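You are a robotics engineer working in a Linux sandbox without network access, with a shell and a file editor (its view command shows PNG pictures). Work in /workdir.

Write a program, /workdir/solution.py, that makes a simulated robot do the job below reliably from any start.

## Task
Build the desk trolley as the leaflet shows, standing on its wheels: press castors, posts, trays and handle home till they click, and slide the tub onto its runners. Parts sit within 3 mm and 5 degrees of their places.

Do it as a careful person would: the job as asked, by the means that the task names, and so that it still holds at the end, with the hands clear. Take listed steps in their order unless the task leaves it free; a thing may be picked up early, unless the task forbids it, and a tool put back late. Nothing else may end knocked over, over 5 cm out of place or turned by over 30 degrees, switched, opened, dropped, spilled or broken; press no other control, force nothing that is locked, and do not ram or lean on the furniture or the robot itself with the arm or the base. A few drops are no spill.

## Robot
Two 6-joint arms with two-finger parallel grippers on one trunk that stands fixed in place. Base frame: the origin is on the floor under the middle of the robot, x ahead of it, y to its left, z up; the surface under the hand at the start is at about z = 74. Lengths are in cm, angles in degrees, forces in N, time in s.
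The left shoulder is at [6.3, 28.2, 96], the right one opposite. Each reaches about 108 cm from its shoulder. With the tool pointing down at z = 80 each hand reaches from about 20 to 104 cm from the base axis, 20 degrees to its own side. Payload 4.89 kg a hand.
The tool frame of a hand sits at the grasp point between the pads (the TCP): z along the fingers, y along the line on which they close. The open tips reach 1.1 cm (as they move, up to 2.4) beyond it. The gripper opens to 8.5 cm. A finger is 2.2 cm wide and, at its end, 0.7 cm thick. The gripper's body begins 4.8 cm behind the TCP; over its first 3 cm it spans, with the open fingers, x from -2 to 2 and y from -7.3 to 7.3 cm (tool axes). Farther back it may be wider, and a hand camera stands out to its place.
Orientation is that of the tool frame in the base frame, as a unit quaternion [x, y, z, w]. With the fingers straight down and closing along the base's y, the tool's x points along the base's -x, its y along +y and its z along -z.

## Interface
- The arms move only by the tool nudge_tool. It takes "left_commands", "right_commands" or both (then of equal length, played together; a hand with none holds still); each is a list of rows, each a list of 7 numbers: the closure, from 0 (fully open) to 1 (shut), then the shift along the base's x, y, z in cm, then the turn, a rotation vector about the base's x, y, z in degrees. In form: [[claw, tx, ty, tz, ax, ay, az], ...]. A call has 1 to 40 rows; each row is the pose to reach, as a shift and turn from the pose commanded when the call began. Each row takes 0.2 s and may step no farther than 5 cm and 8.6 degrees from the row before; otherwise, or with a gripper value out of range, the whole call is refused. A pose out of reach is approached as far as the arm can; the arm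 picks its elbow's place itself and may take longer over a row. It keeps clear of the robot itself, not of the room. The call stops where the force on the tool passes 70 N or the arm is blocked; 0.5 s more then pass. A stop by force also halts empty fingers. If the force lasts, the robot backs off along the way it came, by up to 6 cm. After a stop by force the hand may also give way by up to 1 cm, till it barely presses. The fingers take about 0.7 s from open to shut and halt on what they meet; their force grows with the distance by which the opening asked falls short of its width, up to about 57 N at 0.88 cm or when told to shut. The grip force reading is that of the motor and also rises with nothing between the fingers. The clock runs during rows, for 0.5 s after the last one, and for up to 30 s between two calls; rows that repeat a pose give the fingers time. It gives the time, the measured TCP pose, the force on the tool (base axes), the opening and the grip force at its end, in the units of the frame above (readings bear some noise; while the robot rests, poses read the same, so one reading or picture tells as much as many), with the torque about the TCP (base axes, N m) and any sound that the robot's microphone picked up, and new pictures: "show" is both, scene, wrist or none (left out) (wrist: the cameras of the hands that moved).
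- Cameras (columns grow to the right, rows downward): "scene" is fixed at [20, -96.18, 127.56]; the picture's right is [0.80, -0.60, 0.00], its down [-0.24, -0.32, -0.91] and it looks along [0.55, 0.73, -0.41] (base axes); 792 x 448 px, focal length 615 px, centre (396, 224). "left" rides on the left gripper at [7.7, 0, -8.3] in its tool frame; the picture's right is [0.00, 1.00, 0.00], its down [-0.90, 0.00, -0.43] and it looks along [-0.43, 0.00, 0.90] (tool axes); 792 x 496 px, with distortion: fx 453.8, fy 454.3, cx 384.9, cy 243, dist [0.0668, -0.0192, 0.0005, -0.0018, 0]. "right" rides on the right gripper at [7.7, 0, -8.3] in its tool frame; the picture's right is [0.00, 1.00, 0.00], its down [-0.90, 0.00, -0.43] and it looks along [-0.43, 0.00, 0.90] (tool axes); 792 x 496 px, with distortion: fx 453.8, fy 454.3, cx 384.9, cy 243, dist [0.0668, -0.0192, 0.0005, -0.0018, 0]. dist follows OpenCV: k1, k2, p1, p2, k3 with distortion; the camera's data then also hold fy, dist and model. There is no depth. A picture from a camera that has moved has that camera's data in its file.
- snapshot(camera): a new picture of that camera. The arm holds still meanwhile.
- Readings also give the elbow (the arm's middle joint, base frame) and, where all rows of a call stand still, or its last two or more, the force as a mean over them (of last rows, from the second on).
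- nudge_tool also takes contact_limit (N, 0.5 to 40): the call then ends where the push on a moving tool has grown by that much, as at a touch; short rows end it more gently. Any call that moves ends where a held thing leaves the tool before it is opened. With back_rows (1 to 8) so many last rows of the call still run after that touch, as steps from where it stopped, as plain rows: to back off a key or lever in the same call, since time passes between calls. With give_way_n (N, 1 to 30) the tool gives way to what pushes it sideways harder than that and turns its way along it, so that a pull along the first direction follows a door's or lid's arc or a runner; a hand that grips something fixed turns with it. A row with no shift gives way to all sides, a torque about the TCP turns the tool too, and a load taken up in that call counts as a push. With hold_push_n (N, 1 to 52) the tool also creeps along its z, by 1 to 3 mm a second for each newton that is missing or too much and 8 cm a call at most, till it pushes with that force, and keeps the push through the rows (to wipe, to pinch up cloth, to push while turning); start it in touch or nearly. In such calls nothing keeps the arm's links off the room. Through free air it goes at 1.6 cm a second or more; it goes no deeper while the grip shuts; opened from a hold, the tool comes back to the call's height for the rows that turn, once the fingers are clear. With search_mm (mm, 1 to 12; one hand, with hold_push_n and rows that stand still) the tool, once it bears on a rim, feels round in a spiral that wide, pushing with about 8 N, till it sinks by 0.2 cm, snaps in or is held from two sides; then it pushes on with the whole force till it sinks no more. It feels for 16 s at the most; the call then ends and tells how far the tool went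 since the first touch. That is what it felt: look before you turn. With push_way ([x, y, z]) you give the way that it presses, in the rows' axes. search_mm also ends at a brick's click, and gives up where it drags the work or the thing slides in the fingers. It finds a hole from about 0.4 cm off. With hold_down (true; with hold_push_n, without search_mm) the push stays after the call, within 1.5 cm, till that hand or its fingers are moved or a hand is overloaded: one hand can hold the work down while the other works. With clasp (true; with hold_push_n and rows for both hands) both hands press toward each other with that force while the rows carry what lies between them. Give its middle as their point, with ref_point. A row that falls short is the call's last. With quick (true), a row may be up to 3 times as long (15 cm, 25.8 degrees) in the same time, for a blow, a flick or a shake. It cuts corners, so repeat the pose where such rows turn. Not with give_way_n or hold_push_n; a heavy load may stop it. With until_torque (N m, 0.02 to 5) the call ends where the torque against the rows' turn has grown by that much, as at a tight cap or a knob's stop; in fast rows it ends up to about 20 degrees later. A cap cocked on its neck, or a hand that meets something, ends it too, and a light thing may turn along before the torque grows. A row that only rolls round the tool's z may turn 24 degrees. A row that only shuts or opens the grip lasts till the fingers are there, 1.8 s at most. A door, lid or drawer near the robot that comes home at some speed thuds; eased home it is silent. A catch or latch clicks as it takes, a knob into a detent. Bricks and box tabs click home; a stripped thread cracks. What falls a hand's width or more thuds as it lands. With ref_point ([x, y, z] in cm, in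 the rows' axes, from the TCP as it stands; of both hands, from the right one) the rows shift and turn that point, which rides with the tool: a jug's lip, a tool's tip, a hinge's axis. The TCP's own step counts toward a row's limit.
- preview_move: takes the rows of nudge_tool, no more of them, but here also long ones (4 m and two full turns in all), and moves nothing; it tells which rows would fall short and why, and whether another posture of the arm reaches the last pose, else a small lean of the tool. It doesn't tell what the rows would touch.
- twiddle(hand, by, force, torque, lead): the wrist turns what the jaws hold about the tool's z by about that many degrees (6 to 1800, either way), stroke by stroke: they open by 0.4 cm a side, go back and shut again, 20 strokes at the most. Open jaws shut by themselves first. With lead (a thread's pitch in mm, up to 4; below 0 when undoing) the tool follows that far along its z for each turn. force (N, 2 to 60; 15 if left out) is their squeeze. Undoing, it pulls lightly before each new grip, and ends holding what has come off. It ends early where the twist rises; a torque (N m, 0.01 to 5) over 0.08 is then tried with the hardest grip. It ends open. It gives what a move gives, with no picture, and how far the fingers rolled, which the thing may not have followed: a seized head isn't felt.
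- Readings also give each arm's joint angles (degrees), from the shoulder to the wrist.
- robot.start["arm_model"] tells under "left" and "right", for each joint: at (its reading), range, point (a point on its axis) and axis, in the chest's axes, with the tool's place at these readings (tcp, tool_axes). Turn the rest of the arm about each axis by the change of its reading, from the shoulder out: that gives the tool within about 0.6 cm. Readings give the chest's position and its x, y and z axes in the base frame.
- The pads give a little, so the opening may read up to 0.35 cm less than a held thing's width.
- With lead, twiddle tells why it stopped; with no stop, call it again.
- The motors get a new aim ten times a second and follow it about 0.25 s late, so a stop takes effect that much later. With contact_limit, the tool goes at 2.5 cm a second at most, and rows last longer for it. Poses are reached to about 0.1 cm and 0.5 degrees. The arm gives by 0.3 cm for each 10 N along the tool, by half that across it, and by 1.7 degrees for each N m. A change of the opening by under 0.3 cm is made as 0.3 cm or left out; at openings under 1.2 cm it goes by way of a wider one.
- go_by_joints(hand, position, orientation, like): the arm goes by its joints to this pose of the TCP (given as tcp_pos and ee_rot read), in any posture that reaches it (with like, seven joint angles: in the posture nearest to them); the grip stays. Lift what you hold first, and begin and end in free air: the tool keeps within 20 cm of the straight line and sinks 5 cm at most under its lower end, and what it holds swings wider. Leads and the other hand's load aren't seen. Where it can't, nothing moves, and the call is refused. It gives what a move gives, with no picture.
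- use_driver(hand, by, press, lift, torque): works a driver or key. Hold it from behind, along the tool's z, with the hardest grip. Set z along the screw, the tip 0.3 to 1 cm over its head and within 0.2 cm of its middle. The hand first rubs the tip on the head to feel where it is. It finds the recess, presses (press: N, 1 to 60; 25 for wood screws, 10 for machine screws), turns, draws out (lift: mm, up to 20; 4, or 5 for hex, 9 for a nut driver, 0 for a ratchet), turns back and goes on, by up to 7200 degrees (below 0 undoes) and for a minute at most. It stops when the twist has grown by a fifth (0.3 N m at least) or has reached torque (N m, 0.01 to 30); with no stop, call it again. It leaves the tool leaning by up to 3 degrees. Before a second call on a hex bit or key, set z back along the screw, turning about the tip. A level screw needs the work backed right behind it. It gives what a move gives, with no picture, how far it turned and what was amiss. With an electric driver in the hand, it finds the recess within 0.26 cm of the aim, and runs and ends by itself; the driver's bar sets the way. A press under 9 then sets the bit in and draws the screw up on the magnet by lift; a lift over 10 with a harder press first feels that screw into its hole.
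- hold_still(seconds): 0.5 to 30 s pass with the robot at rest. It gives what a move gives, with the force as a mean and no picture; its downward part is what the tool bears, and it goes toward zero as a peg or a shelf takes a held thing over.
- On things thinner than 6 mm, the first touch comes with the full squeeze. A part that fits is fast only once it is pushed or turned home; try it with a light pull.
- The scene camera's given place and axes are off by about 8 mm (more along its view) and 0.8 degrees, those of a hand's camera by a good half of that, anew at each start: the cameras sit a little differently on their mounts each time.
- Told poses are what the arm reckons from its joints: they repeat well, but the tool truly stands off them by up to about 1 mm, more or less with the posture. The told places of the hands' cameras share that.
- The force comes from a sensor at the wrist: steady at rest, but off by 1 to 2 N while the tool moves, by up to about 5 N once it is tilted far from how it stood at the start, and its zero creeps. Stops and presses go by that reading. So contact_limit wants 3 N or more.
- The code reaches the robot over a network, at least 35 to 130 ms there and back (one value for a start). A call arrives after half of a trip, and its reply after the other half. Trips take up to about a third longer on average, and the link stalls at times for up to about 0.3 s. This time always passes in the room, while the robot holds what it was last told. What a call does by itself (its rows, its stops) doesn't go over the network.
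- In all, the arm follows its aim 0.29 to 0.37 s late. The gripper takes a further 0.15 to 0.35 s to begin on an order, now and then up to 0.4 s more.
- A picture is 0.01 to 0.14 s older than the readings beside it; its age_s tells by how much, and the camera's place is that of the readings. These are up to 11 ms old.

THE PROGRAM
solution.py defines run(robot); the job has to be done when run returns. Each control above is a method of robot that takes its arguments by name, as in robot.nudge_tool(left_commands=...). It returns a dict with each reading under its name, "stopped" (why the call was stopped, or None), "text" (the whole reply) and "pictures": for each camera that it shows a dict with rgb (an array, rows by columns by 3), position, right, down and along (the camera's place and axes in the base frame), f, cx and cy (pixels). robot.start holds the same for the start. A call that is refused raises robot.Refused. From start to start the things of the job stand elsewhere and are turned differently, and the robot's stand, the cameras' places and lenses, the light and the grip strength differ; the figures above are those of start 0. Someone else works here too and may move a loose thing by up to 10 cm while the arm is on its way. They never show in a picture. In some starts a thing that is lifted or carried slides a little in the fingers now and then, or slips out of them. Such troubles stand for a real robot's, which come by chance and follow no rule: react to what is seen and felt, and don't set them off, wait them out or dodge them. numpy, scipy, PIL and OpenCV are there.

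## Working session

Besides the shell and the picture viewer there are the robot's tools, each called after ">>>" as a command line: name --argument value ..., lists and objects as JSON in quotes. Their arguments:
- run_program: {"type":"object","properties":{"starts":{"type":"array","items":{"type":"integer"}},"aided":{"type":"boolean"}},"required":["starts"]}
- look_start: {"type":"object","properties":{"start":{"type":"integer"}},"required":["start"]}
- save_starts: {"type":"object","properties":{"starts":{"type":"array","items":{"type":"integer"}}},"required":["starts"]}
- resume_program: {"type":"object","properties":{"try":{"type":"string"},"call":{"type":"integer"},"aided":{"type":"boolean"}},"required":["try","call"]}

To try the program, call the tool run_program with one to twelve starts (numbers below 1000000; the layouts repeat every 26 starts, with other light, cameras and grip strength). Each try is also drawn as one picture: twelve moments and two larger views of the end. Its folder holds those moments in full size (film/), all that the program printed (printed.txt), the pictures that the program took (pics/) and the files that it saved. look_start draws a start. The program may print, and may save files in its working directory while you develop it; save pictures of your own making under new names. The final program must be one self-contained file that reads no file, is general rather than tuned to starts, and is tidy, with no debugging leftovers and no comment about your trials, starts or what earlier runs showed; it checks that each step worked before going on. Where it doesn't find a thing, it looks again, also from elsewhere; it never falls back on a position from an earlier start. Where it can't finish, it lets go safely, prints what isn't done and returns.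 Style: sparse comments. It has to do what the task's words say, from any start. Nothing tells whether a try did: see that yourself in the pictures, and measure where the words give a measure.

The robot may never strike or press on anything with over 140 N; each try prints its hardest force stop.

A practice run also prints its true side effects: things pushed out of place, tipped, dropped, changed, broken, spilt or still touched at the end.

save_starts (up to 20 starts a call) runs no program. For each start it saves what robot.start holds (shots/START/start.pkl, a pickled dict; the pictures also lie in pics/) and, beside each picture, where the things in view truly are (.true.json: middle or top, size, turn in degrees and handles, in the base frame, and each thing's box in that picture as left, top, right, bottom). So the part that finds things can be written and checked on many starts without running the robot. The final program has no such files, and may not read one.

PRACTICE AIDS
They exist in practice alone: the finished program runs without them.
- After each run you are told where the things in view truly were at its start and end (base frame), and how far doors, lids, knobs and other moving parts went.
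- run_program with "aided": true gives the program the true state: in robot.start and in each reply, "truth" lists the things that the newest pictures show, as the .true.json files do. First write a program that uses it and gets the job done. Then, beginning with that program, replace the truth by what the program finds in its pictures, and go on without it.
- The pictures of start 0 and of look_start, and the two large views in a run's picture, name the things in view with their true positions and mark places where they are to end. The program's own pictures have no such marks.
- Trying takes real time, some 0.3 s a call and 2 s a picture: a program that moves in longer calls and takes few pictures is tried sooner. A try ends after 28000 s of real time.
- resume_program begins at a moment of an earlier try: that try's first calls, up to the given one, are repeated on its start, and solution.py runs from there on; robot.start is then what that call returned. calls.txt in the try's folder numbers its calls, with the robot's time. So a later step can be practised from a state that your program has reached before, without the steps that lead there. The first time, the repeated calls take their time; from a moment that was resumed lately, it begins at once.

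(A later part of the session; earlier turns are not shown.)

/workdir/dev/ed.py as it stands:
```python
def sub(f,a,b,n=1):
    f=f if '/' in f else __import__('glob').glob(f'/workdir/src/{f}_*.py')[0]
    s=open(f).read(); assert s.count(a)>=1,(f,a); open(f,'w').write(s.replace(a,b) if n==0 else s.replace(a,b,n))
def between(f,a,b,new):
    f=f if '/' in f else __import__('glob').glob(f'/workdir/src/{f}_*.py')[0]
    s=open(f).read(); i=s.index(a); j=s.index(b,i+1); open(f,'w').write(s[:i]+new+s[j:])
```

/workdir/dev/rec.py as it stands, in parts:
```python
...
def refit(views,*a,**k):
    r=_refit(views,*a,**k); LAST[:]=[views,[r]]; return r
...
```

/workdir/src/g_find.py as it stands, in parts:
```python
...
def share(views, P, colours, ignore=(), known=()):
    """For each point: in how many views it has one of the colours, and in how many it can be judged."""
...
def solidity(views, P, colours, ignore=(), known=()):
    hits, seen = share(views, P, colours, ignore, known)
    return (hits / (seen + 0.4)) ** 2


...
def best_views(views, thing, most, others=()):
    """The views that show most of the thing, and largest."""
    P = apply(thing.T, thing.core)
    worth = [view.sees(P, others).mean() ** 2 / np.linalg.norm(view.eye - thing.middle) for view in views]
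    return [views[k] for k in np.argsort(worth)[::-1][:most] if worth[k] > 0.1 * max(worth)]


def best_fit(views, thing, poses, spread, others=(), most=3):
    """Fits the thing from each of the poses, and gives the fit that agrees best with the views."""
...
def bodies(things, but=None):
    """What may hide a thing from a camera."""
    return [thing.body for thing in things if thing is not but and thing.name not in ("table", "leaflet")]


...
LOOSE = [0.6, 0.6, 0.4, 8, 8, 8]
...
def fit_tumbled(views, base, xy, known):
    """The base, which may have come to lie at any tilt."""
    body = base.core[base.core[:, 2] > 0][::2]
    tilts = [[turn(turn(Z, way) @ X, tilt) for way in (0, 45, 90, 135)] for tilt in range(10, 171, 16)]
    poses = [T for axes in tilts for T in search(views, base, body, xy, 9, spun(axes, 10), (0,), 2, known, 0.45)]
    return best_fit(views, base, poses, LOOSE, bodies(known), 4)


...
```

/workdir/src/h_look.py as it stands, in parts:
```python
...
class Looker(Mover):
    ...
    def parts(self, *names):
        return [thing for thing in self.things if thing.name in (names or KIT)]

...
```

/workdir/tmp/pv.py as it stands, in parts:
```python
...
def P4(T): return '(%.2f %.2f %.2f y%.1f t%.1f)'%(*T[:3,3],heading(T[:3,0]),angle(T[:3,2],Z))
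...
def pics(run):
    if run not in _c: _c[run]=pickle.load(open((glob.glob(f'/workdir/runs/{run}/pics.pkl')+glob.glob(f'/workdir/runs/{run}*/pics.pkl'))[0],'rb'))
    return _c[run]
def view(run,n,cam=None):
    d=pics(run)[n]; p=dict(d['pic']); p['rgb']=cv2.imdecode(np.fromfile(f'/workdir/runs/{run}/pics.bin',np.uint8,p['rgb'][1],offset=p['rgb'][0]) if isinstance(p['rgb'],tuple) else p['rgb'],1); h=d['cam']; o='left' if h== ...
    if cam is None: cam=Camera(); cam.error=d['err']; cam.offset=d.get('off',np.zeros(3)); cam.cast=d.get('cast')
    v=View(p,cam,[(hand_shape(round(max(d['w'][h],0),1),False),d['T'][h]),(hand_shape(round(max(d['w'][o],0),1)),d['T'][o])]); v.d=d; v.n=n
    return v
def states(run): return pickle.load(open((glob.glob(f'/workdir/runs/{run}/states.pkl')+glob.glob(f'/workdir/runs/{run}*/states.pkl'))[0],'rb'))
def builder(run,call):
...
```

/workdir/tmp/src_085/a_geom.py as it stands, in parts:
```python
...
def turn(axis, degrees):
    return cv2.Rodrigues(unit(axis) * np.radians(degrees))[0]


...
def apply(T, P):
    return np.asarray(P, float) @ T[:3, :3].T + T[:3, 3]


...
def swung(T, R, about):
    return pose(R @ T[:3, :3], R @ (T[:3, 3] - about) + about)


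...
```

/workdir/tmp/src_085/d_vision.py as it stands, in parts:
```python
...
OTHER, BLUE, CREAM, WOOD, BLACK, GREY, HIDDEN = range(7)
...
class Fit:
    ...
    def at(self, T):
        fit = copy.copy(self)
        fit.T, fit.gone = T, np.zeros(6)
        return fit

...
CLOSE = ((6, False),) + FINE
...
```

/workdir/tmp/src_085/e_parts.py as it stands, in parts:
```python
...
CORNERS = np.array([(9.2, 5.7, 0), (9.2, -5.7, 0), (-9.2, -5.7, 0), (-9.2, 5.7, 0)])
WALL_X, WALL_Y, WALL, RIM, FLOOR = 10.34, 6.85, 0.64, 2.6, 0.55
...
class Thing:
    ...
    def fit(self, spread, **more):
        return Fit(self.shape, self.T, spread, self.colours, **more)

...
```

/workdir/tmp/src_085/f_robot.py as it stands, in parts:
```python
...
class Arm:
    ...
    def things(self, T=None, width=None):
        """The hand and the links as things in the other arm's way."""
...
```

```bash
cd /workdir; cat src/g_find.py
```

```text
# ---------------------------------------------------------------- finding things

CELL = 0.4
TRUSTED, PLAIN = 0.4, 0.65
PLAN = np.moveaxis(np.mgrid[44:128:CELL, -88:66:CELL], 0, -1)


def cells(P):
    return np.clip(np.rint((P[..., :2] - PLAN[0, 0]) / CELL), 0, np.array(PLAN.shape[:2]) - 1).astype(np.int32)


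def share(views, P, colours, ignore=(), known=()):
    """For each point: in how many views it has one of the colours, and in how many it can be judged."""
    points = P.reshape(-1, 3).astype(np.float32)
    hits, seen = np.zeros((2, len(points)), np.float32)
    among = lambda kinds: np.isin(np.arange(HIDDEN + 1), kinds)
    for view in views:
        uv = view.project(points)
        inside = np.nonzero(view.within(uv))[0]
        u, v = np.rint(uv[inside]).astype(int).T
        label = view.shown()[v, u]
        for thing in known:
            outline = view.project(thing.corners(0.2))
            lo, hi = outline.min(0), outline.max(0)
            k = np.nonzero(among(thing.colours)[label] & (u > lo[0]) & (u < hi[0]) & (v > lo[1]) & (v < hi[1]))[0]
            if len(k):
                eye, Q = apply(inv(thing.T), view.eye), apply(inv(thing.T), points[inside[k]])
                depth = np.where(among(colours)[label[k]], 3, 1)[:, None]
                label[k[thing.crate.hides(eye, eye + depth * (Q - eye), 0.2)]] = HIDDEN
        hits[inside] += among(colours)[label]
        seen[inside] += ~among((HIDDEN, *ignore))[label]
    return hits.reshape(P.shape[:-1]), seen.reshape(P.shape[:-1])


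def level(height):
    return np.dstack([PLAN, np.full(PLAN.shape[:2], TABLE + height)])


def solidity(views, P, colours, ignore=(), known=()):
    hits, seen = share(views, P, colours, ignore, known)
    return (hits / (seen + 0.4)) ** 2


def open_table(table, leaflet):
    """The cells of the plan where a loose part can be."""
    x, y = np.moveaxis(PLAN, 2, 0)
    free = (x > table.edge - 0.4) & (x < min(table.edge + 55, 114))
    free &= (y > table.sides[0] + 1) & (y < table.sides[1] - 1)
    depth, side, _ = np.moveaxis(apply(inv(leaflet.T), level(1)), 2, 0)
    return free & ((depth < -0.5) | (np.abs(side) > leaflet.bounds[1][1]))


def disc(radius):
    n = int(radius / CELL)
    kernel = (np.hypot(*np.mgrid[-n:n + 1, -n:n + 1]) * CELL <= radius).astype(np.float32)
    return kernel / kernel.sum()


def peaks(values, least, spacing, most):
    values, found = values.copy(), []
    while len(found) < most and values.max() > least:
        found.append(PLAN[np.unravel_index(values.argmax(), values.shape)])
        values[np.linalg.norm(PLAN - found[-1], axis=2) < spacing] = 0
    return found


def beyond(size, yaw):
    """For the cells round a turned rectangle: how far outside it they lie."""
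    n = int((np.hypot(*size) / 2 + 2.5) / CELL)
    grid = np.moveaxis(np.mgrid[-n:n + 1, -n:n + 1], 0, -1) * CELL
    return (np.abs(grid @ turn(Z, yaw)[:2, :2]) - np.array(size) / 2).max(2)


def find_rectangles(views, size, height, colours, most, known=(), ignore=(BLACK,)):
    """Poses on the table at which a rectangle of that colour stands out from what is around it."""
    hits, seen = share(views, level(height), colours, ignore, known)
    grey = share(views, level(height), (GREY,), known=known)[0]
    inside, around = (2 * hits - seen) / (seen + 0.1), (seen - 2 * (hits + grey)) / (seen + 0.1)
    yaws, scores = np.arange(0, 180, 5), []
    for yaw in yaws:
        out = beyond(size, yaw)
        kernels = [k.astype(np.float32) / k.sum() for k in ((out < 0) & (out > -3.5), (out > 0.3) & (out < 2))]
        scores.append(cv2.filter2D(inside, -1, kernels[0]) + cv2.filter2D(around, -1, kernels[1]))
    best, way = np.max(scores, 0), np.argmax(scores, 0)
    return [flat(*xy, TABLE, yaws[way[tuple(cells(xy))]]) for xy in peaks(best, 0.75, min(size), most)]


@functools.lru_cache(4096)
def depth_along(shape, up):
    return shape.bounds(across(up).T)[0][2]


def lowest(shape, R):
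    return depth_along(shape, tuple(R[2].round(3)))


def resting(shape, T, height=0.0):
    return pose(T[:3, :3], (*T[:2, 3], TABLE + height - lowest(shape, T[:3, :3])))


def best_views(views, thing, most, others=()):
    """The views that show most of the thing, and largest."""
    P = apply(thing.T, thing.core)
    worth = [view.sees(P, others).mean() ** 2 / np.linalg.norm(view.eye - thing.middle) for view in views]
    return [views[k] for k in np.argsort(worth)[::-1][:most] if worth[k] > 0.1 * max(worth)]


def best_fit(views, thing, poses, spread, others=(), most=3):
    """Fits the thing from each of the poses, and gives the fit that agrees best with the views."""
    thing = Thing(thing.name, thing.shape, poses[0], thing.colours)
    views = best_views(views, thing, most, others)
    pivot = (thing.bounds[0] + thing.bounds[1]) / 2
    fits = [Fit(thing.shape, T, spread, thing.colours, pivot=pivot) for T in poses]
    return max((adjust(views, [fit], COARSE, others=others) for fit in fits if views), key=lambda fit: fit.score,
               default=fits[0])


def bodies(things, but=None):
    """What may hide a thing from a camera."""
    return [thing.body for thing in things if thing is not but and thing.name not in ("table", "leaflet")]


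def presence(views, thing, others=()):
    """The share of the thing that has its colour in the views."""
    P = apply(thing.T, thing.core)
    hits = seen = 0
    for view in views:
        u, v = np.rint(view.project(P[view.sees(P, others)])).astype(int).T
        label = view.label[v, u]
        hits, seen = hits + np.maximum(np.isin(label, thing.colours), 0.7 * (label == GREY)).sum(), seen + len(u)
    return hits / (seen + 0.5)


def confirm(views, thing, spread, others=(), plan=COARSE, least=TRUSTED):
    """Fits the thing from where it is thought to be; tells whether it is there."""
    views, before = best_views(views, thing, 4, others), thing.T
    if views:
        fit = refit(views, thing.fit(spread, pivot=np.mean(thing.bounds, 0)), others, plan)
        thing.T = fit.T
        if fit.score > least and presence(views, thing, others) > max(1.05 - fit.score, 0.35):
            return True
    thing.T = before
    return False


def search(views, thing, points, xy, radius, rotations, heights, most, known, size=0.3):
    """Resting poses near xy that put the thing's points where the views have its colour."""
    middle = points.mean(0)
    half = radius + np.linalg.norm(points - middle, axis=1).max() + 2 * size
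    corner = np.array([xy[0] - half, xy[1] - half, TABLE])
    turned = (points - middle) @ rotations.transpose(0, 2, 1)
    lift = np.array([-lowest(thing.shape, R) + R[2] @ middle for R in rotations])
    turned[:, :, 2] += lift[:, None]
    count = np.ceil(np.array([2 * half, 2 * half, turned[:, :, 2].max() + max(heights)]) / size).astype(int) + 2
    voxels = corner + size * np.moveaxis(np.indices(count), 0, -1)
    views = sorted(views, key=lambda view: -view.sees(voxels[::9, ::9, 4].reshape(-1, 3)).mean())[:7]
    solid = gaussian_filter(solidity(views, voxels, thing.colours, (), known), 0.8).ravel()
    steps = np.arange(-int(radius / size), int(radius / size) + 1, 2)
    shifts = np.array(list(itertools.product(steps, steps, np.rint(np.array(heights) / size).astype(int))))
    strides = np.array([count[1] * count[2], count[2], 1])
    found = []
    for R, up, cells in zip(rotations, lift, np.rint((turned + (half, half, 0)) / size).astype(int) @ strides):
        scores = solid[cells + (shifts @ strides)[:, None]].sum(1)
        found.append((scores.max(), pose(R, (*xy, TABLE + up) + size * shifts[scores.argmax()] - R @ middle)))
    return distinct([T for _, T in sorted(found, key=lambda pair: -pair[0])[:150]], most, np.inf, 28)


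LYING = [0.6, 0.6, 0.02, 0.05, 0.05, 4]
UPRIGHT = [0.4, 0.4, 0.02, 0.05, 0.05, 0.01]
LOOSE = [0.6, 0.6, 0.4, 8, 8, 8]
UPSIDE_DOWN = pose(turn(X, 180))
LARGE = {"shelf": (0,), "top": (0, 180), "tub": (0, 90)}


def find_table(views):
    """The table top as far as it is blue, and the leaflet that stands on it."""
    hits, seen = share(views, level(0), (BLUE,), (BLACK,))
    blue = cv2.morphologyEx((hits > 0.6 * seen).astype(np.uint8), cv2.MORPH_OPEN, np.ones((5, 5), np.uint8)) > 0
    if blue.sum() * CELL ** 2 < 1000:
        raise Trouble("the table is not in view")
    edge = np.median(PLAN[blue.argmax(0), 0, 0][blue.any(0)]) - CELL / 2
    right, left = np.percentile(PLAN[blue][:, 1], (0.3, 99.7))
    table = Thing("table", Shape().box((edge, right - 60, TABLE - 8), (edge + 90, left + 60, TABLE), 0), np.eye(4), ())
    table.edge, table.sides = edge, (right, left)
    covered = (hits <= 0.15 * seen).astype(np.float32)
    inside = (PLAN[..., 0] > edge + 20) & (PLAN[..., 1] > right + 20) & (PLAN[..., 1] < left - 20)
    feet = [(PLAN[-1, 0, 0], 0.0, 0.0)]
    for yaw in range(-24, 25, 2):
        kernel = (beyond((12, 40), yaw) < 0).astype(np.float32)
        full = cv2.filter2D(covered, -1, kernel / kernel.sum(), borderType=cv2.BORDER_REPLICATE)
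        spots = PLAN[inside & (full > 0.985)]
        if len(spots):
            feet.append((*spots[spots[:, 0] < spots[:, 0].min() + 0.5].mean(0), yaw))
    x, y, yaw = min(feet)
    T = flat(x, y, TABLE, yaw) @ pose(turn(Y, 28), -6 * X)
    return [table, Thing("leaflet", Shape().box((0, -23, -1), (14, 23, 33), 0), T, (GREY, CREAM, BLACK))]


def tray_poses(tray, T):
    """The ways in which a tray or the tub can lie that have the same outline."""
    ways = [UPSIDE_DOWN] if tray.name == "base" else [flat(0, 0, 0, yaw) for yaw in LARGE[tray.name]]
    return [resting(tray.shape, T @ way) for way in ways]


def find_trays(views, trays, known=(), spread=LYING, most_views=3):
    """Gives each tray the outline that it fits best."""
    spots = find_rectangles(views, (20.9, 13.9), 2.2, (CREAM,), len(trays) + 1, known)
    others = bodies(known)
    fits = [[best_fit(views, tray, tray_poses(tray, T), spread, others, most_views) for T in spots] for tray in trays]
    for choice in sorted(itertools.permutations(range(len(spots)), len(trays)),
                         key=lambda choice: -sum(row[k].score for row, k in zip(fits, choice)))[:1]:
        return [row[k] for row, k in zip(fits, choice)]
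    return []


def find_tub(views, tub, known):
    fits = [best_fit(views, tub, tray_poses(tub, T), LYING, bodies(known))
            for T in find_rectangles(views, (12.6, 12.6), 3.5, (CREAM,), 2, known)]
    return max(fits, key=lambda fit: fit.score, default=None)


BLOCKS = ((20.0, 10.4, 1.8), (11.5, 11.1, 1.6), (15.5, 5.0, 1.8))


def find_block(views, size, known):
    """One of the wooden holders that the small parts came in, as a list."""
    x, y, z = size
    for T in find_rectangles(views, (x, y), z, (WOOD,), 1, known, (BLACK, CREAM)):
        block = Thing("holder", Shape().box((-x / 2, -y / 2, 0), (x / 2, y / 2, z)), T, (WOOD,))
        block.T = best_fit(views, block, [T, T @ flat(0, 0, 0, 90)][:1 + (x < 1.3 * y)], LYING, bodies(known), 5).T
        block.size = size
        return [block]
    return []


def find_racked_posts(views, rack, known):
    holes = [apply(rack.T, (x, y, BLOCKS[0][2])) for x in (-7.5, -2.5, 2.5, 7.5) for y in (-2.7, 2.7)]
    posts = [Thing("post", post_shape(), pose(None, hole)) for hole in holes]
    posts = [post for post in posts if presence(views, post, bodies(known)) > 0.6]
    return [post for post in posts if confirm(views, post, UPRIGHT, bodies(known + posts, post))]


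def spun(axes, step):
    return np.array([turn(Z, yaw) @ R for yaw in range(0, 360, step) for R in axes])


HALF_HANDLE = np.array([(0, 5.7, -0.7), (0, 5.7, 0.2), *LEG, (2.37, 2.8, 4.71), (2.37, 0.9, 4.71)])
SEARCHES = {
    "handle": (np.vstack([HALF_HANDLE, HALF_HANDLE @ MIRROR]),
               spun([turn(X, roll) @ turn(Y, tilt) for tilt in range(-135, 91, 15) for roll in (-14, 0, 14)], 10)),
    "post": (np.arange(-0.7, 8.3, 0.8)[:, None] * Z, spun([turn(Y, tilt) for tilt in (0, 70, 90, 110)], 10))}
PROPPED = spun([np.eye(3)] + [turn(R @ X, tilt) for tilt in (12, 25, 40, 58) for R in spun([np.eye(3)], 45)], 10)


def fit_loose(views, thing, xy, known):
    """The pose of a part that lies near xy, on the table or on something low."""
    points, rotations = SEARCHES.get(thing.name, (thing.core[::3], PROPPED))
    poses = search(views, thing, points, xy, 3.6, rotations, (0, 0.9, 1.7, 2.6), 5, known)
    return best_fit(views, thing, poses, LOOSE, bodies(known), 4)


def fit_fallen(views, thing, known):
    """A tray or the tub that may have dropped, and come to lie with one side up on something."""
    poses = [shifted(thing.T, -drop * Z) for drop in (0, 1.5, 3)] + [fit_loose(views, thing, thing.middle[:2], known).T]
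    fit = best_fit(views, thing, poses, LOOSE, bodies(known), 4)
    for _ in range(2):
        fit = max((refit(views, fit.at(fit.T @ flat(0, 0, 0, yaw)), bodies(known), CLOSE) for yaw in LARGE[thing.name]),
                  key=SCORE)
    return fit


def fit_tumbled(views, base, xy, known):
    """The base, which may have come to lie at any tilt."""
    body = base.core[base.core[:, 2] > 0][::2]
    tilts = [[turn(turn(Z, way) @ X, tilt) for way in (0, 45, 90, 135)] for tilt in range(10, 171, 16)]
    poses = [T for axes in tilts for T in search(views, base, body, xy, 9, spun(axes, 10), (0,), 2, known, 0.45)]
    return best_fit(views, base, poses, LOOSE, bodies(known), 4)


def cream_spots(views, known, free):
    solid = free * np.maximum.reduce([solidity(views, level(z), (CREAM,), (), known) for z in (0.9, 2.2, 3.6, 6.3)])
    return peaks(cv2.filter2D((solid > 0.4) * solid, -1, disc(6)), 0.015, 8, 3)


def find_slender(views, thing, known, free):
    """The handle, or a post that lies about."""
    fits = []
    for xy in cream_spots(views, known, free):
        fits.append(fit_loose(views, thing, xy, known))
        if fits[-1].score > 0.55:
            break
    return max(fits, key=lambda fit: fit.score, default=None)


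def twin_edges(views, floor, size, others):
    """Poses over a floor that have an edge on both sides of their x axis, a post's width apart; the clearest first."""
    grid, near = (np.moveaxis(np.mgrid[-x:x + 0.01:0.1, -y:y + 0.01:0.1], 0, -1) for x, y in (size, (4.5, 4.5)))
    found = []
    for height in (1.0, 2.0, 3.0):
        P = apply(floor, np.dstack([grid, np.full(grid.shape[:2], height)])).reshape(-1, 3)
        seen = np.reshape([view.sees(P, others) for view in views], (-1, *grid.shape[:2]))
        light = np.log([sample(view.image(None), view.project(P)).mean(1) + 4 for view in views]).reshape(seen.shape)
        slopes = np.stack(np.gradient(light, axis=(1, 2)), -1)
        for yaw in range(0, 180, 4):
            axes = turn(Z, yaw)[:2, :2]
            edge = (np.minimum(np.abs(slopes @ axes[:, 1]) / 0.05, 1) * seen).sum(0) / (seen.sum(0) + 0.7)
            along, aside = np.moveaxis(near @ axes, 2, 0)
            lines = [(np.abs(along) < 4.2) & (np.abs(aside - by) < 0.12) for by in (-1.06, 0, 1.06)]
            left, middle, right = (cv2.filter2D(edge, -1, line / line.sum(), borderType=cv2.BORDER_CONSTANT)
                                   for line in lines)
            merit = np.sqrt(np.abs(left * right)) - 0.7 * middle
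            found.append((merit.max(), floor @ flat(*grid.reshape(-1, 2)[merit.argmax()], height, yaw)))
    return distinct([T for _, T in sorted(found, key=lambda pair: -pair[0])], 3, 1.5, 15)


def find_inside(views, post, tray, known):
    """A post that lies in a tray or the tub, whose colour it shares."""
    floor = flat(*tray.T[:2, 3], tray.T[2, 3] + FLOOR * (tray.T[2, 2] > 0), heading(tray.T[:3, 0]))
    others, size = bodies(known), tray.bounds[1][:2] - 1.2
    views = best_views(views, Thing("floor", Shape().box((*-size, 1), (*size, 2)), floor), 4, others)
    fit = Fit(post.shape, floor, LOOSE, pivot=np.mean(post.bounds, 0))
    fits = [refit(views, fit.at(T @ flat(0, 0, 0, end) @ pose(turn(Y, 90), -fit.pivot[2] * X)), others, CLOSE)
            for T in (twin_edges(views, floor, size, others) if views else ()) for end in (0, 180)]
    clear = lambda fit: min(thing.distance(apply(fit.T, post.core)).min() for thing in known) > 0.4
    return max((fit for fit in fits if fit.score > 0.7 and clear(fit)), key=SCORE, default=None)


def find_in_socket(views, post, seat, known):
    """A post that stands or leans in a socket that should be empty."""
    if min(thing.distance(apply(seat, [4 * Z]))[0] for thing in known) > 1:
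        fit = best_fit(views, post, [seat] + [seat @ pose(R) for R in spun([turn(Y, 18)], 45)], LOOSE, bodies(known), 4)
        post.T = fit.T
        return fit if presence(views, post, bodies(known)) > 0.85 else None


DARK, LIGHT, STEEL = range(3)
AGREEMENT = np.array([[-0.5, -1.0, -0.7, -1.0, 1.0, -0.3, 0.0],
                      [0.3, -0.7, 0.5, 0.0, -1.0, 1.0, 0.0],
                      [0.7, -0.6, 0.4, 0.0, -1.0, 1.0, 0.0]], np.float32)


def castor_skin():
    """Points on a castor, with their normals (none on the stem), colours and weights."""
    rows = [(z * Z, 0 * Z, STEEL, 2.0) for z in (-0.9, -0.6, -0.3, 0.15)]
    rows += [(z * Z, 0 * Z, DARK, 2.0) for z in (0.6, 0.9)]
    for side, k in itertools.product((Y, -Y), range(12)):
        out = turn(Y, 30 * k) @ X
        rows += [(AXLE + 1.33 * side + 1.19 * out, side, LIGHT, 1.5), (AXLE + side + 1.45 * out, out, DARK, 1.0)]
    return [np.array(column) for column in zip(*rows)]


SKIN = castor_skin()
CASTOR_RESTS = spun([turn(Y, tilt) for tilt in (52.3, 0, -85)] + [turn(X, tilt) for tilt in (-90, -66, 66, 90)], 10)


def castor_at(R, centre):
    return pose(R, centre - R @ AXLE)


def castor_likeness(views, rotations, centres, others):
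    """For each rotation at each wheel centre: how well a castor's dark and light parts agree with the views."""
    points, normals, kinds, weights = SKIN
    out, N = (k @ rotations.transpose(0, 2, 1) for k in (points - AXLE, normals))
    middle = centres.mean(0, keepdims=True)
    total, count = np.zeros((len(rotations), len(centres))), np.full(len(centres), 0.5)
    for view in views:
        toward = unit(view.eye - middle[0])
        clear = (out @ toward > 0) | (np.linalg.norm(np.cross(out, toward), axis=2) > 1.8)
        facing = (weights * np.where(normals.any(1), np.clip(1.3 * N @ toward - 0.2, 0, 1), clear)).astype(np.float32)
        seen = np.nonzero(view.sees(centres + 1.5 * toward, others))[0]
        worth = np.pad(AGREEMENT[:, view.shown()], ((0, 0), (200, 200), (200, 200)))
        pixels = lambda uv: np.rint(uv).astype(int) @ (1, worth.shape[2])
        offsets = pixels((view.project(middle + out.reshape(-1, 3)) - view.project(middle)).clip(-199, 199))
        at = pixels(view.project(centres[seen]).clip(0, view.size - 1) + 200)
        for k, (offset, weight) in enumerate(zip(offsets.reshape(facing.shape) + kinds * worth[0].size, facing)):
            total[k, seen] += weight[weight > 0] @ worth.ravel()[offset[weight > 0, None] + at]
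        count[seen] += 1
    heights = np.array([R[2] @ AXLE - lowest(castor_shape(), R) for R in rotations])
    return total / count / 25 - 3 * np.maximum(TABLE + heights[:, None] - 0.2 - centres[:, 2], 0)


def sharing_wheel(T):
    """The ways in which a castor can rest with its wheel just so."""
    rivals = [castor_at(align(R[:, 1], np.sign(along) * T[:3, 1]) @ R, apply(T, AXLE))
              for R, along in zip(CASTOR_RESTS, CASTOR_RESTS[:, :, 1] @ T[:3, 1]) if abs(along) > 0.985]
    return np.array(distinct([T] + rivals, np.inf, np.inf, 7))


def ground(xy, others):
    """The top of what lies low on the table at xy."""
    column = np.array([(*xy, TABLE + z) for z in np.arange(0, 3.8, 0.2)])
    return max([TABLE] + [P[2] for shape, T in others for P in column[shape.distance(apply(inv(T), column)) < 0]])


def fit_castor(views, xy, free, others, taken):
    """The castor that lies or stands near xy, clear of those taken."""
    high = max(TABLE + 2.5, ground(xy, others) + 2)
    castor = Thing("castor", castor_shape(), castor_at(np.eye(3), np.array([*xy, high])), (BLACK, GREY))
    views = best_views(views, castor, 5, others)
    steps = np.arange(-1.75, 1.8, 0.25)
    centres = np.array(list(itertools.product(steps, steps, np.arange(1.35, 4.4, 0.3)))) + (*xy, TABLE)
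    hits = sum(share(views, centres + 0.7 * way, castor.colours)[0] for way in (X, Y, Z, -X, -Y, -Z))
    hits *= free[tuple(cells(centres).T)]
    for other in taken:
        hits[other.distance(centres) < 0.9] = 0
    if not hits.any():
        return None
    centres = centres[np.argsort(-hits)[:min(800, (hits >= 0.7 * hits.max()).sum())]]
    scores = castor_likeness(views, CASTOR_RESTS, centres, others)
    best = np.argsort(-scores.max(1))[:80]
    chosen = distinct([castor_at(CASTOR_RESTS[k], centres[scores[k].argmax()]) for k in best], 5, np.inf, 25)
    fit = castor.fit([0.4, 0.4, 0.2, 6, 6, 8], pivot=AXLE)
    tried = lambda T, plan: adjust(views, [fit.at(T)], plan, others=others)
    likeness = lambda T: castor_likeness(views, T[None, :3, :3], apply(T, [AXLE]), others).item()
    merit = lambda fit: fit.evidence + 40 * likeness(fit.T) - 12 * (fit.T[2, 0] > 0.9)
    best = max((tried(T, plan) for T in chosen for plan in (COARSE[2:], CLOSE)), key=merit)
    rivals = sharing_wheel(best.T)
    scores = castor_likeness(views, rivals[:, :3, :3], apply(best.T, [AXLE]), others)[:, 0]
    best = max([best] + [tried(T, FINE) for T in rivals[np.argsort(-scores)[:8]]], key=merit)
    twin = best.T @ swung(np.eye(4), turn(AXLE + 0.3 * Z, 180), AXLE)
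    return max((refit(views, fit.at(T), others, COARSE[2:]) for T in (best.T, twin)), key=merit)


def dark_spots(views, known, free, most):
    solid = [solidity(views, level(z), (BLACK,), (GREY,), known) for z in (1.6, 3.3, 4.3)]
    return peaks(free * np.maximum.reduce([cv2.filter2D(k, -1, disc(1.3)) for k in solid]), 0.2, 2.2, most)


def find_castors(views, known, free, most):
    taken = [thing for thing in known if thing.name in ("castor", "wheel")]
    found, doubtful = [], []
    clear = lambda xy, gap: all(math.dist(xy[:2], other.middle[:2]) > gap for other in found)
    for xy in dark_spots(views, known, free, most + 4):
        if len(found) < most and clear(xy, 1.8):
            fit = fit_castor(views, xy, free, bodies(known + found), taken + found)
            if fit and fit.score > TRUSTED:
                (found if fit.score > 0.6 else doubtful).append(Thing("castor", castor_shape(), fit.T, fit.colours))
    for castor in doubtful:
        if len(found) < most and clear(castor.middle, 2.4):
            found.append(castor)
    return found
```

```bash
cd /workdir; cat src/d_vision.py; cat tmp/pv.py
```

```text
# ---------------------------------------------------------------- pictures

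OTHER, BLUE, CREAM, WOOD, BLACK, GREY, HIDDEN = range(7)


class Camera:
    """What is known of one hand camera: its error on the mount, how far its arm is off, and its colour cast."""

    def __init__(self):
        self.error, self.offset = np.eye(4), np.zeros(3)
        self.cast = None


def told_pose(picture):
    U, _, Vt = np.linalg.svd(np.column_stack([picture[k] for k in ("right", "down", "along")]))
    return pose(U @ Vt, picture["position"])


class View:
    """One picture, with what hides parts of it as (shape, pose) pairs."""

    def __init__(self, picture, camera, screens=()):
        self.camera, self.screens = camera, list(screens)
        self.told = told_pose(picture)
        self.f = np.array([picture["f"], picture.get("fy", picture["f"])])
        self.centre = np.array([picture["cx"], picture["cy"]])
        self.dist = np.array(picture.get("dist", np.zeros(5)), float)
        self.rgb = np.array(picture["rgb"], np.uint8)
        self.size = np.array(self.rgb.shape[1::-1])
        self.label = self._classify(cv2.GaussianBlur(self.rgb.astype(np.float32), (0, 0), 1.0))
        self._shown = None, None

    def _classify(self, rgb):
        r, g, b = np.moveaxis(np.log(rgb + 4), 2, 0)
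        warm, green, light = r - b, g - (r + b) / 2, rgb.mean(2)
        table = (warm < -0.35) & (np.abs(green) < 0.18) & (light > 35)
        if table.mean() > 0.08:
            self.camera.cast = np.median(warm[table]) + 0.63, np.median(green[table]) - 0.04
        cast = self.camera.cast or (0.0, 0.0)
        warm, green = warm - cast[0], green - cast[1]
        level = np.median(light[table]) if table.mean() > 0.08 else np.percentile(light, 60)
        label = np.full(light.shape, OTHER, np.uint8)
        plain = np.abs(green - 0.05) < 0.2
        label[plain & (np.abs(warm) < 0.33)] = GREY
        label[plain & (warm < -0.3)] = BLUE
        label[(warm > 0.1) & (warm < 0.62) & (green > 0.19 * warm) & (green < 0.3)] = CREAM
        label[(warm > 0.42) & (green <= 0.19 * warm) & (green > -0.1)] = WOOD
        label[(light < 0.62 * level) & (np.abs(warm + 0.02) < 0.26) & (np.abs(green) < 0.11)] = BLACK
        return label

    @property
    def T(self):
        return shifted(self.told, self.camera.offset) @ self.camera.error

    @property
    def eye(self):
        return self.T[:3, 3]

    @functools.lru_cache(10)
    def image(self, colours):
        """The smoothed picture or, with colours, their mask."""
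        if not colours:
            return cv2.GaussianBlur(self.rgb.astype(np.float32), (0, 0), 0.7)
        worth = [1 if kind in colours else 0.5 * (kind == GREY and CREAM in colours) for kind in range(HIDDEN)]
        return cv2.GaussianBlur(np.float32(worth)[self.label], (0, 0), 1.2)

    def project(self, P):
        back = inv(self.T).astype(P.dtype)
        x, y, depth = back[:3, :3] @ P.T + back[:3, 3:]
        depth = np.maximum(depth, 1e-3)
        x, y = (x / depth).clip(-1.5, 1.5), (y / depth).clip(-1.5, 1.5)
        r2 = x * x + y * y
        (k1, k2, p1, p2, k3), (fx, fy), (cx, cy) = self.dist.tolist(), self.f.tolist(), self.centre.tolist()
        near = np.minimum(r2, 1.6)
        gain = 1 + near * (k1 + near * (k2 + near * k3)) + 2 * p1 * y + 2 * p2 * x
        return np.column_stack([(x * gain + p2 * r2) * fx + cx, (y * gain + p1 * r2) * fy + cy])

    def rays(self, uv):
        K = np.array([[self.f[0], 0, self.centre[0]], [0, self.f[1], self.centre[1]], [0, 0, 1]])
        xy = cv2.undistortPoints(np.array(uv, float).reshape(-1, 1, 2), K, self.dist).reshape(-1, 2)
        return np.column_stack([xy, np.ones(len(xy))]) @ self.T[:3, :3].T

    def within(self, uv, margin=3):
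        u, v = uv.T
        return (u > margin) & (v > margin) & (u < self.size[0] - 1 - margin) & (v < self.size[1] - 1 - margin)

    def shown(self):
        """The labels, with the hands blanked out."""
        if self._shown[0] is not self.camera.error:
            w, h = self.size // 8
            ends = self.eye + 70 * self.rays(np.mgrid[:h, :w][::-1].reshape(2, -1).T * 8 + 3.5)
            hidden = np.zeros(len(ends), bool)
            for shape, T in self.screens:
                hidden |= shape.hides(apply(inv(T), self.eye), apply(inv(T), ends), 0.3)
            hidden = np.kron(hidden.reshape(h, w), np.ones((8, 8), bool))
            label = self.label.copy()
            label[:8 * h, :8 * w][hidden] = HIDDEN
            self._shown = self.camera.error, label
        return self._shown[1]

    def sees(self, P, others=()):
        seen = self.within(self.project(P))
        for shape, T in self.screens + list(others):
            back = inv(T)
            seen[seen] = ~shape.hides(apply(back, self.eye), apply(back, P[seen]))
        return seen


def sample(image, uv):
    shape = uv.shape[:-1]
    uv = uv.reshape(-1, 2).astype(np.float32)
    uv = np.concatenate([uv, np.zeros((-len(uv) % 1000 or 1000 * (len(uv) == 0), 2), np.float32)])
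    out = cv2.remap(image, uv.reshape(-1, 1000, 2), None, cv2.INTER_LINEAR, borderMode=cv2.BORDER_REPLICATE)
    return out.reshape(len(uv), -1)[:int(np.prod(shape))].reshape(shape + image.shape[2:])


def edge_slopes(view, shape, T, reach, colours, others):
    """How the picture changes across the shape's edges, by half pixels. With colours: their mask, at the outline."""
    eye = apply(inv(T), view.eye)
    P, along, weight = shape.edges(eye, max(0.12, np.linalg.norm(eye) / 90))
    seen = view.sees(apply(T, P), others)
    P, along, weight = P[seen], along[seen], weight[seen]
    side = unit(np.cross(along, P - eye))
    if colours:
        near = [shape.hides(eye, eye + 3 * (P + 0.12 * k * side - eye)) for k in (-1, 1)]
        side = side * np.where(near[0], 1, -1)[:, None]
        P, along, side, weight = (k[near[0] != near[1]] for k in (P, along, side, np.ones(len(P))))
    W = apply(T, P)
    uv = view.project(W)
    tangent = unit(view.project(apply(T, P + 0.01 * along)) - uv)
    normal = tangent[:, ::-1] * (1, -1)
    normal *= np.where(((view.project(apply(T, P + 0.01 * side)) - uv) * normal).sum(1) < 0, -1, 1)[:, None]
    s = np.arange(-reach - 1.5, reach + 1.75, 0.5)
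    spots = uv[:, None] + s[:, None] * normal[:, None]
    profile = sum(sample(view.image(colours), spots + k * tangent[:, None]) for k in (-1.3, 0, 1.3)) / 3
    slope = profile[:, :-4] - profile[:, 4:]
    slope = slope / 0.2 if colours else np.linalg.norm(slope, axis=2) / (4 + 0.03 * profile[:, 2:-2].mean(2))
    before, middle, after = slope[:, :-2], slope[:, 1:-1], slope[:, 2:]
    peaks = np.where((middle >= before) & (middle > after) & (middle > 1), middle, 0)
    return P, normal, weight, peaks, s[3:-3] + 0.25 * (after - before) / np.maximum(2 * middle - before - after, 1e-6)


def match_edges(view, shape, T, reach, colours=None, others=()):
    """Pairs the shape's edges with the picture's."""
    P, normal, weight, peaks, offsets = edge_slopes(view, shape, T, reach, colours, others)
    nearness = np.exp(-0.7 * np.linspace(-1, 1, peaks.shape[1]) ** 2)
    pick = np.arange(len(P)), (np.sqrt(peaks.clip(0, 8)) * nearness).argmax(1)
    target = (view.project(apply(T, P)) * normal).sum(1) + np.where(peaks[pick] > 0, offsets[pick], 0)
    return P, normal, target, weight, (peaks[pick] / 3).clip(0, 1)


def rates(view, fit, P, normal):
    """How fast edge points cross the picture as the fit moves, and as the camera does."""
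    W, R = apply(fit.T, P), view.T[:3, :3]
    Q = (W - view.eye) @ R
    dQ = normal * view.f / Q[:, 2:]
    dQ = np.column_stack([dQ, -(dQ * Q[:, :2]).sum(1) / Q[:, 2]])
    dW = dQ @ R.T
    return np.hstack([dW, np.cross(W - apply(fit.T, fit.pivot), dW)]) @ fit.basis, -np.hstack([dQ, np.cross(Q, dQ)])


class Fit:
    """A shape whose pose is sought. spread holds its leeway: shifts (cm), then turns (degrees), in axes."""

    def __init__(self, shape, T, spread, colours=(CREAM,), axes=None, pivot=(0, 0, 0)):
        self.shape, self.T, self.colours, self.pivot = shape, T.copy(), colours, np.array(pivot, float)
        axes = np.eye(3) if axes is None else axes
        scale = np.concatenate([spread[:3], np.radians(spread[3:])])
        self.basis = np.kron(np.eye(2), axes) * scale
        self.gone = np.zeros(6)
        self.score = self.evidence = 0.0

    def at(self, T):
        fit = copy.copy(self)
        fit.T, fit.gone = T, np.zeros(6)
        return fit

    def step(self, x):
        move = self.basis @ x
        self.T = shifted(swung(self.T, cv2.Rodrigues(move[3:])[0], apply(self.T, self.pivot)), move[:3])
        self.gone += x
        return self


COARSE = ((16, True), (10, True), (6, True), (4, False), (3, False), (2, False), (2, False))
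FINE = COARSE[3:]
CLOSE = ((6, False),) + FINE
SCORE = lambda fit: fit.score


def adjust(views, fits, plan=COARSE, cameras=(), others=()):
    """Moves the fits, and the given cameras on their mounts, till the edges agree with the views."""
    bodies = list(fits) + list(cameras)
    n = 6 * len(bodies)
    for reach, outline in plan:
        pairs = []
        for view in views:
            for k, fit in enumerate(fits):
                if view in getattr(fit, "views", views):
                    rest = list(others) + [(f.shape, f.T) for f in fits
                                           if f is not fit and view in getattr(f, "views", views)]
                    pairs.append((view, k) + match_edges(view, fit.shape, fit.T, reach,
                                                         fit.colours if outline else None, rest))
        for sweep in range(3):
            H = np.eye(n)
            g = -np.concatenate([b.gone for b in bodies])
            tally = np.zeros((len(fits), 2))
            for view, k, P, normal, target, weight, strength in pairs:
                miss = target - (view.project(apply(fits[k].T, P)) * normal).sum(1)
                J = np.zeros((len(P), n))
                J[:, 6 * k:6 * k + 6], by_camera = rates(view, fits[k], P, normal)
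                for j, mount in enumerate(cameras, len(fits)):
                    if mount.camera is view.camera:
                        J[:, 6 * j:6 * j + 6] = by_camera @ mount.seen_from(view)
                width = max(0.7, reach * 0.4 / (1 + 0.5 * sweep))
                w = weight * strength / (1 + (miss / width) ** 2) ** 2 / (2.0 * width) ** 2
                H += J.T @ (J * w[:, None])
                g += J.T @ (w * miss)
                tally[k] += (weight * (strength > 0) * np.exp(-(miss / 1.5) ** 2)).sum(), weight.sum()
            x = np.linalg.solve(H, g)
            for j, body in enumerate(bodies):
                body.step(x[6 * j:6 * j + 6])
    for fit, (agreeing, total) in zip(fits, tally):
        fit.score, fit.evidence = agreeing / (total + 5), (agreeing - 0.45 * total) / len(views)
    return fits[0]


def scan(views, fit, others, most=4):
    """The likeliest few poses within the fit's leeway, since edges that run side by side can mislead one."""
    J, weights, answers, grid = [], [], [], np.linspace(-1.5, 1.5, 121)
    for view, colours in itertools.product(views, (None, fit.colours)):
        scale = view.f[0] / max(np.linalg.norm(apply(fit.T, fit.shape.middle) - view.eye), 10)
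        P, normal, weight, peaks, _ = edge_slopes(view, fit.shape, fit.T, round(1.5 * scale), colours, others)
        columns = np.rint(np.linspace(0, peaks.shape[1] - 1, len(grid))).astype(int)
        answers.append(maximum_filter1d((peaks / 5).clip(0, 1), 2)[:, columns])
        J.append(rates(view, fit, P, normal)[0] / scale / (grid[1] - grid[0]))
        weights.append(weight)
    J, weights, answers = (np.concatenate(k).astype(np.float32) for k in (J, weights, answers))
    random, x = np.random.default_rng(0), np.zeros((1, 6))
    for scatter, blur, count in ((1.4, 8, 5000), (0.5, 5, 3000), (0.25, 3.5, 2000), (0.12, 3, 1500)):
        x = np.vstack([x, x[random.integers(len(x), size=count)] + random.normal(0, scatter, (count, 6))])
        near = answers.copy()
        for k in range(-2 * int(blur), 2 * int(blur) + 1):
            np.maximum(near, np.roll(answers, k, 1) * math.exp(-(k / blur) ** 2), out=near)
        near[:, [0, -1]] = 0
        merit = []
        for batch in np.array_split(x.astype(np.float32), count // 100):
            columns = (batch @ J.T + len(grid) / 2).clip(0, len(grid) - 1).astype(np.int32)
            merit.append(near.ravel()[columns + len(grid) * np.arange(len(J), dtype=np.int32)] @ weights)
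        x = x[np.argsort(0.003 * (x * x).sum(1) - np.concatenate(merit) / (weights.sum() + 1))[:count // 25]]
    chosen = []
    for candidate in x:
        if len(chosen) < most and all(np.abs(J @ (candidate - other)).max(initial=0) > 8 for other in chosen):
            chosen.append(candidate)
    return [fit.at(fit.T).step(candidate).T for candidate in chosen]


def refit(views, fit, others=(), plan=COARSE):
    """The best fit from several starts."""
    tried = lambda T, plan: adjust(views, [fit.at(T)], plan, others=others)
    return max([tried(fit.T, plan)] + [tried(T, FINE) for T in scan(views, fit, others)], key=SCORE)


def register(views, fits, others=(), pinned=1):
    """Fits a part and the trolley to each other. All but the first views may shift, as the arms' readings do."""
    part, trolley = fits
    part = refit(views, part, [*others, (trolley.shape, trolley.T)])
    trolley = refit(views, trolley, [*others, (part.shape, part.T)])
    fits = [fit.at(fit.T) for fit in (part, trolley)]
    adjust(views, fits, FINE, loosened(views[pinned:]), others)
    return fits


def loosened(views):
    """Gives each view a mount of its own."""
    for view in views:
        view.camera = copy.copy(view.camera)
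    return [Mount(view.camera, (0.2, 0.2, 0.2), 0.2) for view in views]


class Mount:
    """A camera's place on its mount, as something to adjust."""

    def __init__(self, camera, shifts=(0.6, 0.6, 1.0), degrees=0.7):
        self.camera = camera
        self.basis = np.diag([*shifts] + [np.radians(degrees)] * 3)
        self.gone = np.zeros(6)

    def seen_from(self, view):
        return self.basis

    def step(self, x):
        move = self.basis @ x
        self.camera.error = self.camera.error @ pose(cv2.Rodrigues(move[3:])[0], move[:3])
        self.gone += x


class Offset(Mount):
    """How far a camera's arm stands off its readings, as something to adjust."""

    def __init__(self, camera):
        super().__init__(camera, (0.15, 0.15, 0.15), 0.0)

    def seen_from(self, view):
        return np.kron(np.eye(2), view.T[:3, :3].T) @ self.basis

    def step(self, x):
        self.camera.offset = self.camera.offset + self.basis[:3] @ x
        self.gone += x
#!/usr/bin/env python3
"""pv.py RUN n n n [-k zoom] [-c cols] [-raw] [-z size]: logged pictures with their fits -> tmp/a.png"""
import sys; sys.path.insert(0,'/workdir/tmp')
from dv import *
load_src('abcdefghij',globals())
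def P4(T): return '(%.2f %.2f %.2f y%.1f t%.1f)'%(*T[:3,3],heading(T[:3,0]),angle(T[:3,2],Z))
def mkshape(d):
    s=Shape(); s.__dict__.update(d); s.tubes=[t if len(t)==6 else (*t,np.zeros(3)) for t in s.tubes]; return s
_c={}
def pics(run):
    if run not in _c: _c[run]=pickle.load(open((glob.glob(f'/workdir/runs/{run}/pics.pkl')+glob.glob(f'/workdir/runs/{run}*/pics.pkl'))[0],'rb'))
    return _c[run]
def view(run,n,cam=None):
    d=pics(run)[n]; p=dict(d['pic']); p['rgb']=cv2.imdecode(np.fromfile(f'/workdir/runs/{run}/pics.bin',np.uint8,p['rgb'][1],offset=p['rgb'][0]) if isinstance(p['rgb'],tuple) else p['rgb'],1); h=d['cam']; o='left' if h=='right' else 'right'
    if cam is None: cam=Camera(); cam.error=d['err']; cam.offset=d.get('off',np.zeros(3)); cam.cast=d.get('cast')
    v=View(p,cam,[(hand_shape(round(max(d['w'][h],0),1),False),d['T'][h]),(hand_shape(round(max(d['w'][o],0),1)),d['T'][o])]); v.d=d; v.n=n
    return v
def states(run): return pickle.load(open((glob.glob(f'/workdir/runs/{run}/states.pkl')+glob.glob(f'/workdir/runs/{run}*/states.pkl'))[0],'rb'))
def builder(run,call):
    class R: pass
    d=pickle.load(open(f'/workdir/tmp/states/{run}.pkl','rb')) if call is None else states(run)[call]
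    s=Builder.__new__(Builder); s.left,s.right=s.arms=[Arm(h) for h in HANDS]; s.random=np.random.default_rng(1); s.snapped=False
    s.wanted=dict(d['wanted']); s.things=[]
    for t in d['things']:
        th=Thing(t['name'],mkshape(t['shape'])); th.__dict__.update({k:v for k,v in t.items() if k!='shape'}); s.things.append(th)
    s.table,s.leaflet,s.trolley=s.things[:3]; s.holders=s.parts('holder'); s.wheel_seats=[]; s.scatter=3.0; s.calibrated=True; s.upset=False; s.tub_off=0; s.unloaded=np.zeros(3); s.__dict__.update(d.get('more',{})); s.tub=(s.parts('hanging tub') or [None])[0]
    for a,o in zip(s.arms,d.get('offs',[])): a.camera.offset=o
    for a,(e,c,claw,T,w) in zip(s.arms,d['arms']): a.camera.error,a.camera.cast,a.claw,a.T,a.aim,a.width=e,c,claw,T,T,w
    return s
if __name__=='__main__':
    a=sys.argv[1:]; opt=lambda k,d: float(a.pop(a.index(k)+1)) if k in a else d
    k,c,z,sc=opt('-k',1),opt('-c',2),opt('-z',0),opt('-s',1); ims=[]; ns=[int(x) for x in a[1:] if x.isdigit()]
    for n in ns:
        v=view(a[0],n); fits=[] if '-raw' in a else [(mkshape(s),T) for s,T,_ in v.d['fits'][-2:]]
        mid=lambda f: apply(f[1],np.mean(f[0].bounds(),0))
        if "-lab" in a: v.rgb=(PAL[v.label][...,::-1]/1.15).astype(np.uint8)
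        ims.append(overlay(v,fits,k,0.15,mid((mkshape(v.d['fits'][-2:][0][0]),v.d['fits'][-2:][0][1])) if z else None,z,flip=True))
    mont(ims,int(c),'/workdir/tmp/a.png',sc,labels=ns)
```

```bash
cd /workdir/tmp; cat > t_side.py <<'E'
from pv import *
run='089_start438'
s=builder(run,354) if 354 in states(run) else builder('086_start438',354)
base=s.trolley
for ns in ([14],[17],[12],[15],[18],list(range(12))):
    views=[view(run,n) for n in ns]
    d=views[-1].d
    T0=[T for n,T in pics(run)[ns[-1]+1]['things'] if n=='base'][0]
    known=[t for t in s.things[1:] if t is not base and t.name!='leaflet']
    over=swung(T0,turn(T0[:3,0],180),apply(T0,RIM/2*Z))
    base.T=T0
    vs=best_views(views,base,4,bodies(known))
    out=[]
    for T in (T0,over):
        f=refit(vs,base.fit(LOOSE,pivot=RIM/2*Z).at(T),bodies(known),CLOSE)
        W=apply(f.T,CORNERS+(0,0,-3.4))
        h,se=share(vs,W,(BLACK,GREY))
        out.append((P4(f.T),round(f.score,2),round(f.evidence,1),h.sum(),se.sum()))
    print(ns,*out,sep='\n   ')
E
python3 t_side.py
```

```text
[14]
   ('(57.90 -19.12 81.24 y99.1 t90.4)', np.float64(0.82), np.float64(124.6), np.float32(0.0), np.float32(3.0))
   ('(60.52 -18.71 81.21 y99.0 t88.8)', np.float64(0.73), np.float64(223.4), np.float32(2.0), np.float32(4.0))
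[17]
   ('(59.25 -15.74 81.42 y-97.0 t101.4)', np.float64(0.63), np.float64(148.4), np.float32(2.0), np.float32(4.0))
   ('(56.73 -15.44 80.93 y-97.0 t78.5)', np.float64(0.75), np.float64(117.8), np.float32(0.0), np.float32(1.0))
[12]
   ('(65.17 -17.79 89.26 y89.5 t8.4)', np.float64(0.16), np.float64(-65.5), np.float32(0.0), np.float32(1.0))
   ('(65.64 -18.22 91.66 y89.9 t179.8)', np.float64(0.0), np.float64(0.0), np.float32(0.0), np.float32(0.0))
[15]
   ('(64.34 -15.42 88.84 y99.8 t10.4)', np.float64(0.18), np.float64(-34.2), np.float32(0.0), np.float32(1.0))
   ('(64.09 -16.44 91.23 y98.2 t167.4)', np.float64(0.16), np.float64(-25.6), np.float32(0.0), np.float32(0.0))
[18]
   ('(65.92 -16.04 89.61 y81.8 t10.0)', np.float64(0.23), np.float64(-33.9), np.float32(1.0), np.float32(1.0))
   ('(64.31 -16.06 91.60 y82.9 t174.6)', np.float64(0.82), np.float64(48.1), np.float32(0.0), np.float32(0.0))
[0, 1, 2, 3, 4, 5, 6, 7, 8, 9, 10, 11]
   ('(69.38 -21.23 81.48 y-117.1 t99.7)', np.float64(0.73), np.float64(99.0), np.float32(1.0), np.float32(12.0))
   ('(67.12 -20.06 81.05 y-117.1 t80.3)', np.float64(0.79), np.float64(106.8), np.float32(9.0), np.float32(11.0))
```

```bash
cd /workdir; PYTHONPATH=dev python3 - <<'E'
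from ed import *
sub('g','''    """The base, which may have come to lie at any tilt."""
''','''    """The base, which may have come to lie at any tilt. Its dark wheels tell which face is which."""
''')
sub('g','''    return best_fit(views, base, poses, LOOSE, bodies(known), 4)


def cream_spots''','''    fit = best_fit(views, base, poses, LOOSE, bodies(known), 4)
    over = swung(fit.T, turn(fit.T[:3, 0], 180), apply(fit.T, RIM / 2 * Z))
    wheels = np.vstack([CORNERS + way - 3.4 * Z for way in (X, Y, Z, -X, -Y, -Z)])
    merit = lambda fit: fit.evidence + 200 * solidity(views, apply(fit.T, wheels), (BLACK,)).mean()
    return max((best_fit(views, base, [T], LOOSE, bodies(known), 4) for T in (fit.T, over)), key=merit)


def cream_spots''')
E
cd tmp; cat > t_side.py <<'E'
from pv import *
run='089_start438'
s=builder(run,354) if 354 in states(run) else builder('086_start438',354)
base=s.trolley
for ns,xy in (([14],(62,-18)),([17],(62,-15)),(list(range(12)),(68,-20))):
    views=[view(run,n) for n in ns]
    known=s.holders+s.parts()
    f=fit_tumbled(views,base,np.array(xy),known)
    wheels = np.vstack([CORNERS + way - 3.4 * Z for way in (X, Y, Z, -X, -Y, -Z)])
    over=swung(f.T,turn(f.T[:3,0],180),apply(f.T,RIM/2*Z))
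    print(ns,P4(f.T),round(f.score,2),round(f.evidence),[solidity(views, apply(T, wheels), (BLACK,)).mean().round(2) for T in (f.T,over)])
E
python3 t_side.py
```

```text
[14] (60.51 -18.69 81.12 y98.8 t89.3) 0.62 134 [np.float32(0.21), np.float32(0.0)]
[17] (59.20 -15.84 81.48 y-96.6 t101.6) 0.6 126 [np.float32(0.23), np.float32(0.0)]
[0, 1, 2, 3, 4, 5, 6, 7, 8, 9, 10, 11] (67.11 -20.06 81.04 y-117.0 t80.3) 0.77 96 [np.float32(0.44), np.float32(0.01)]
```

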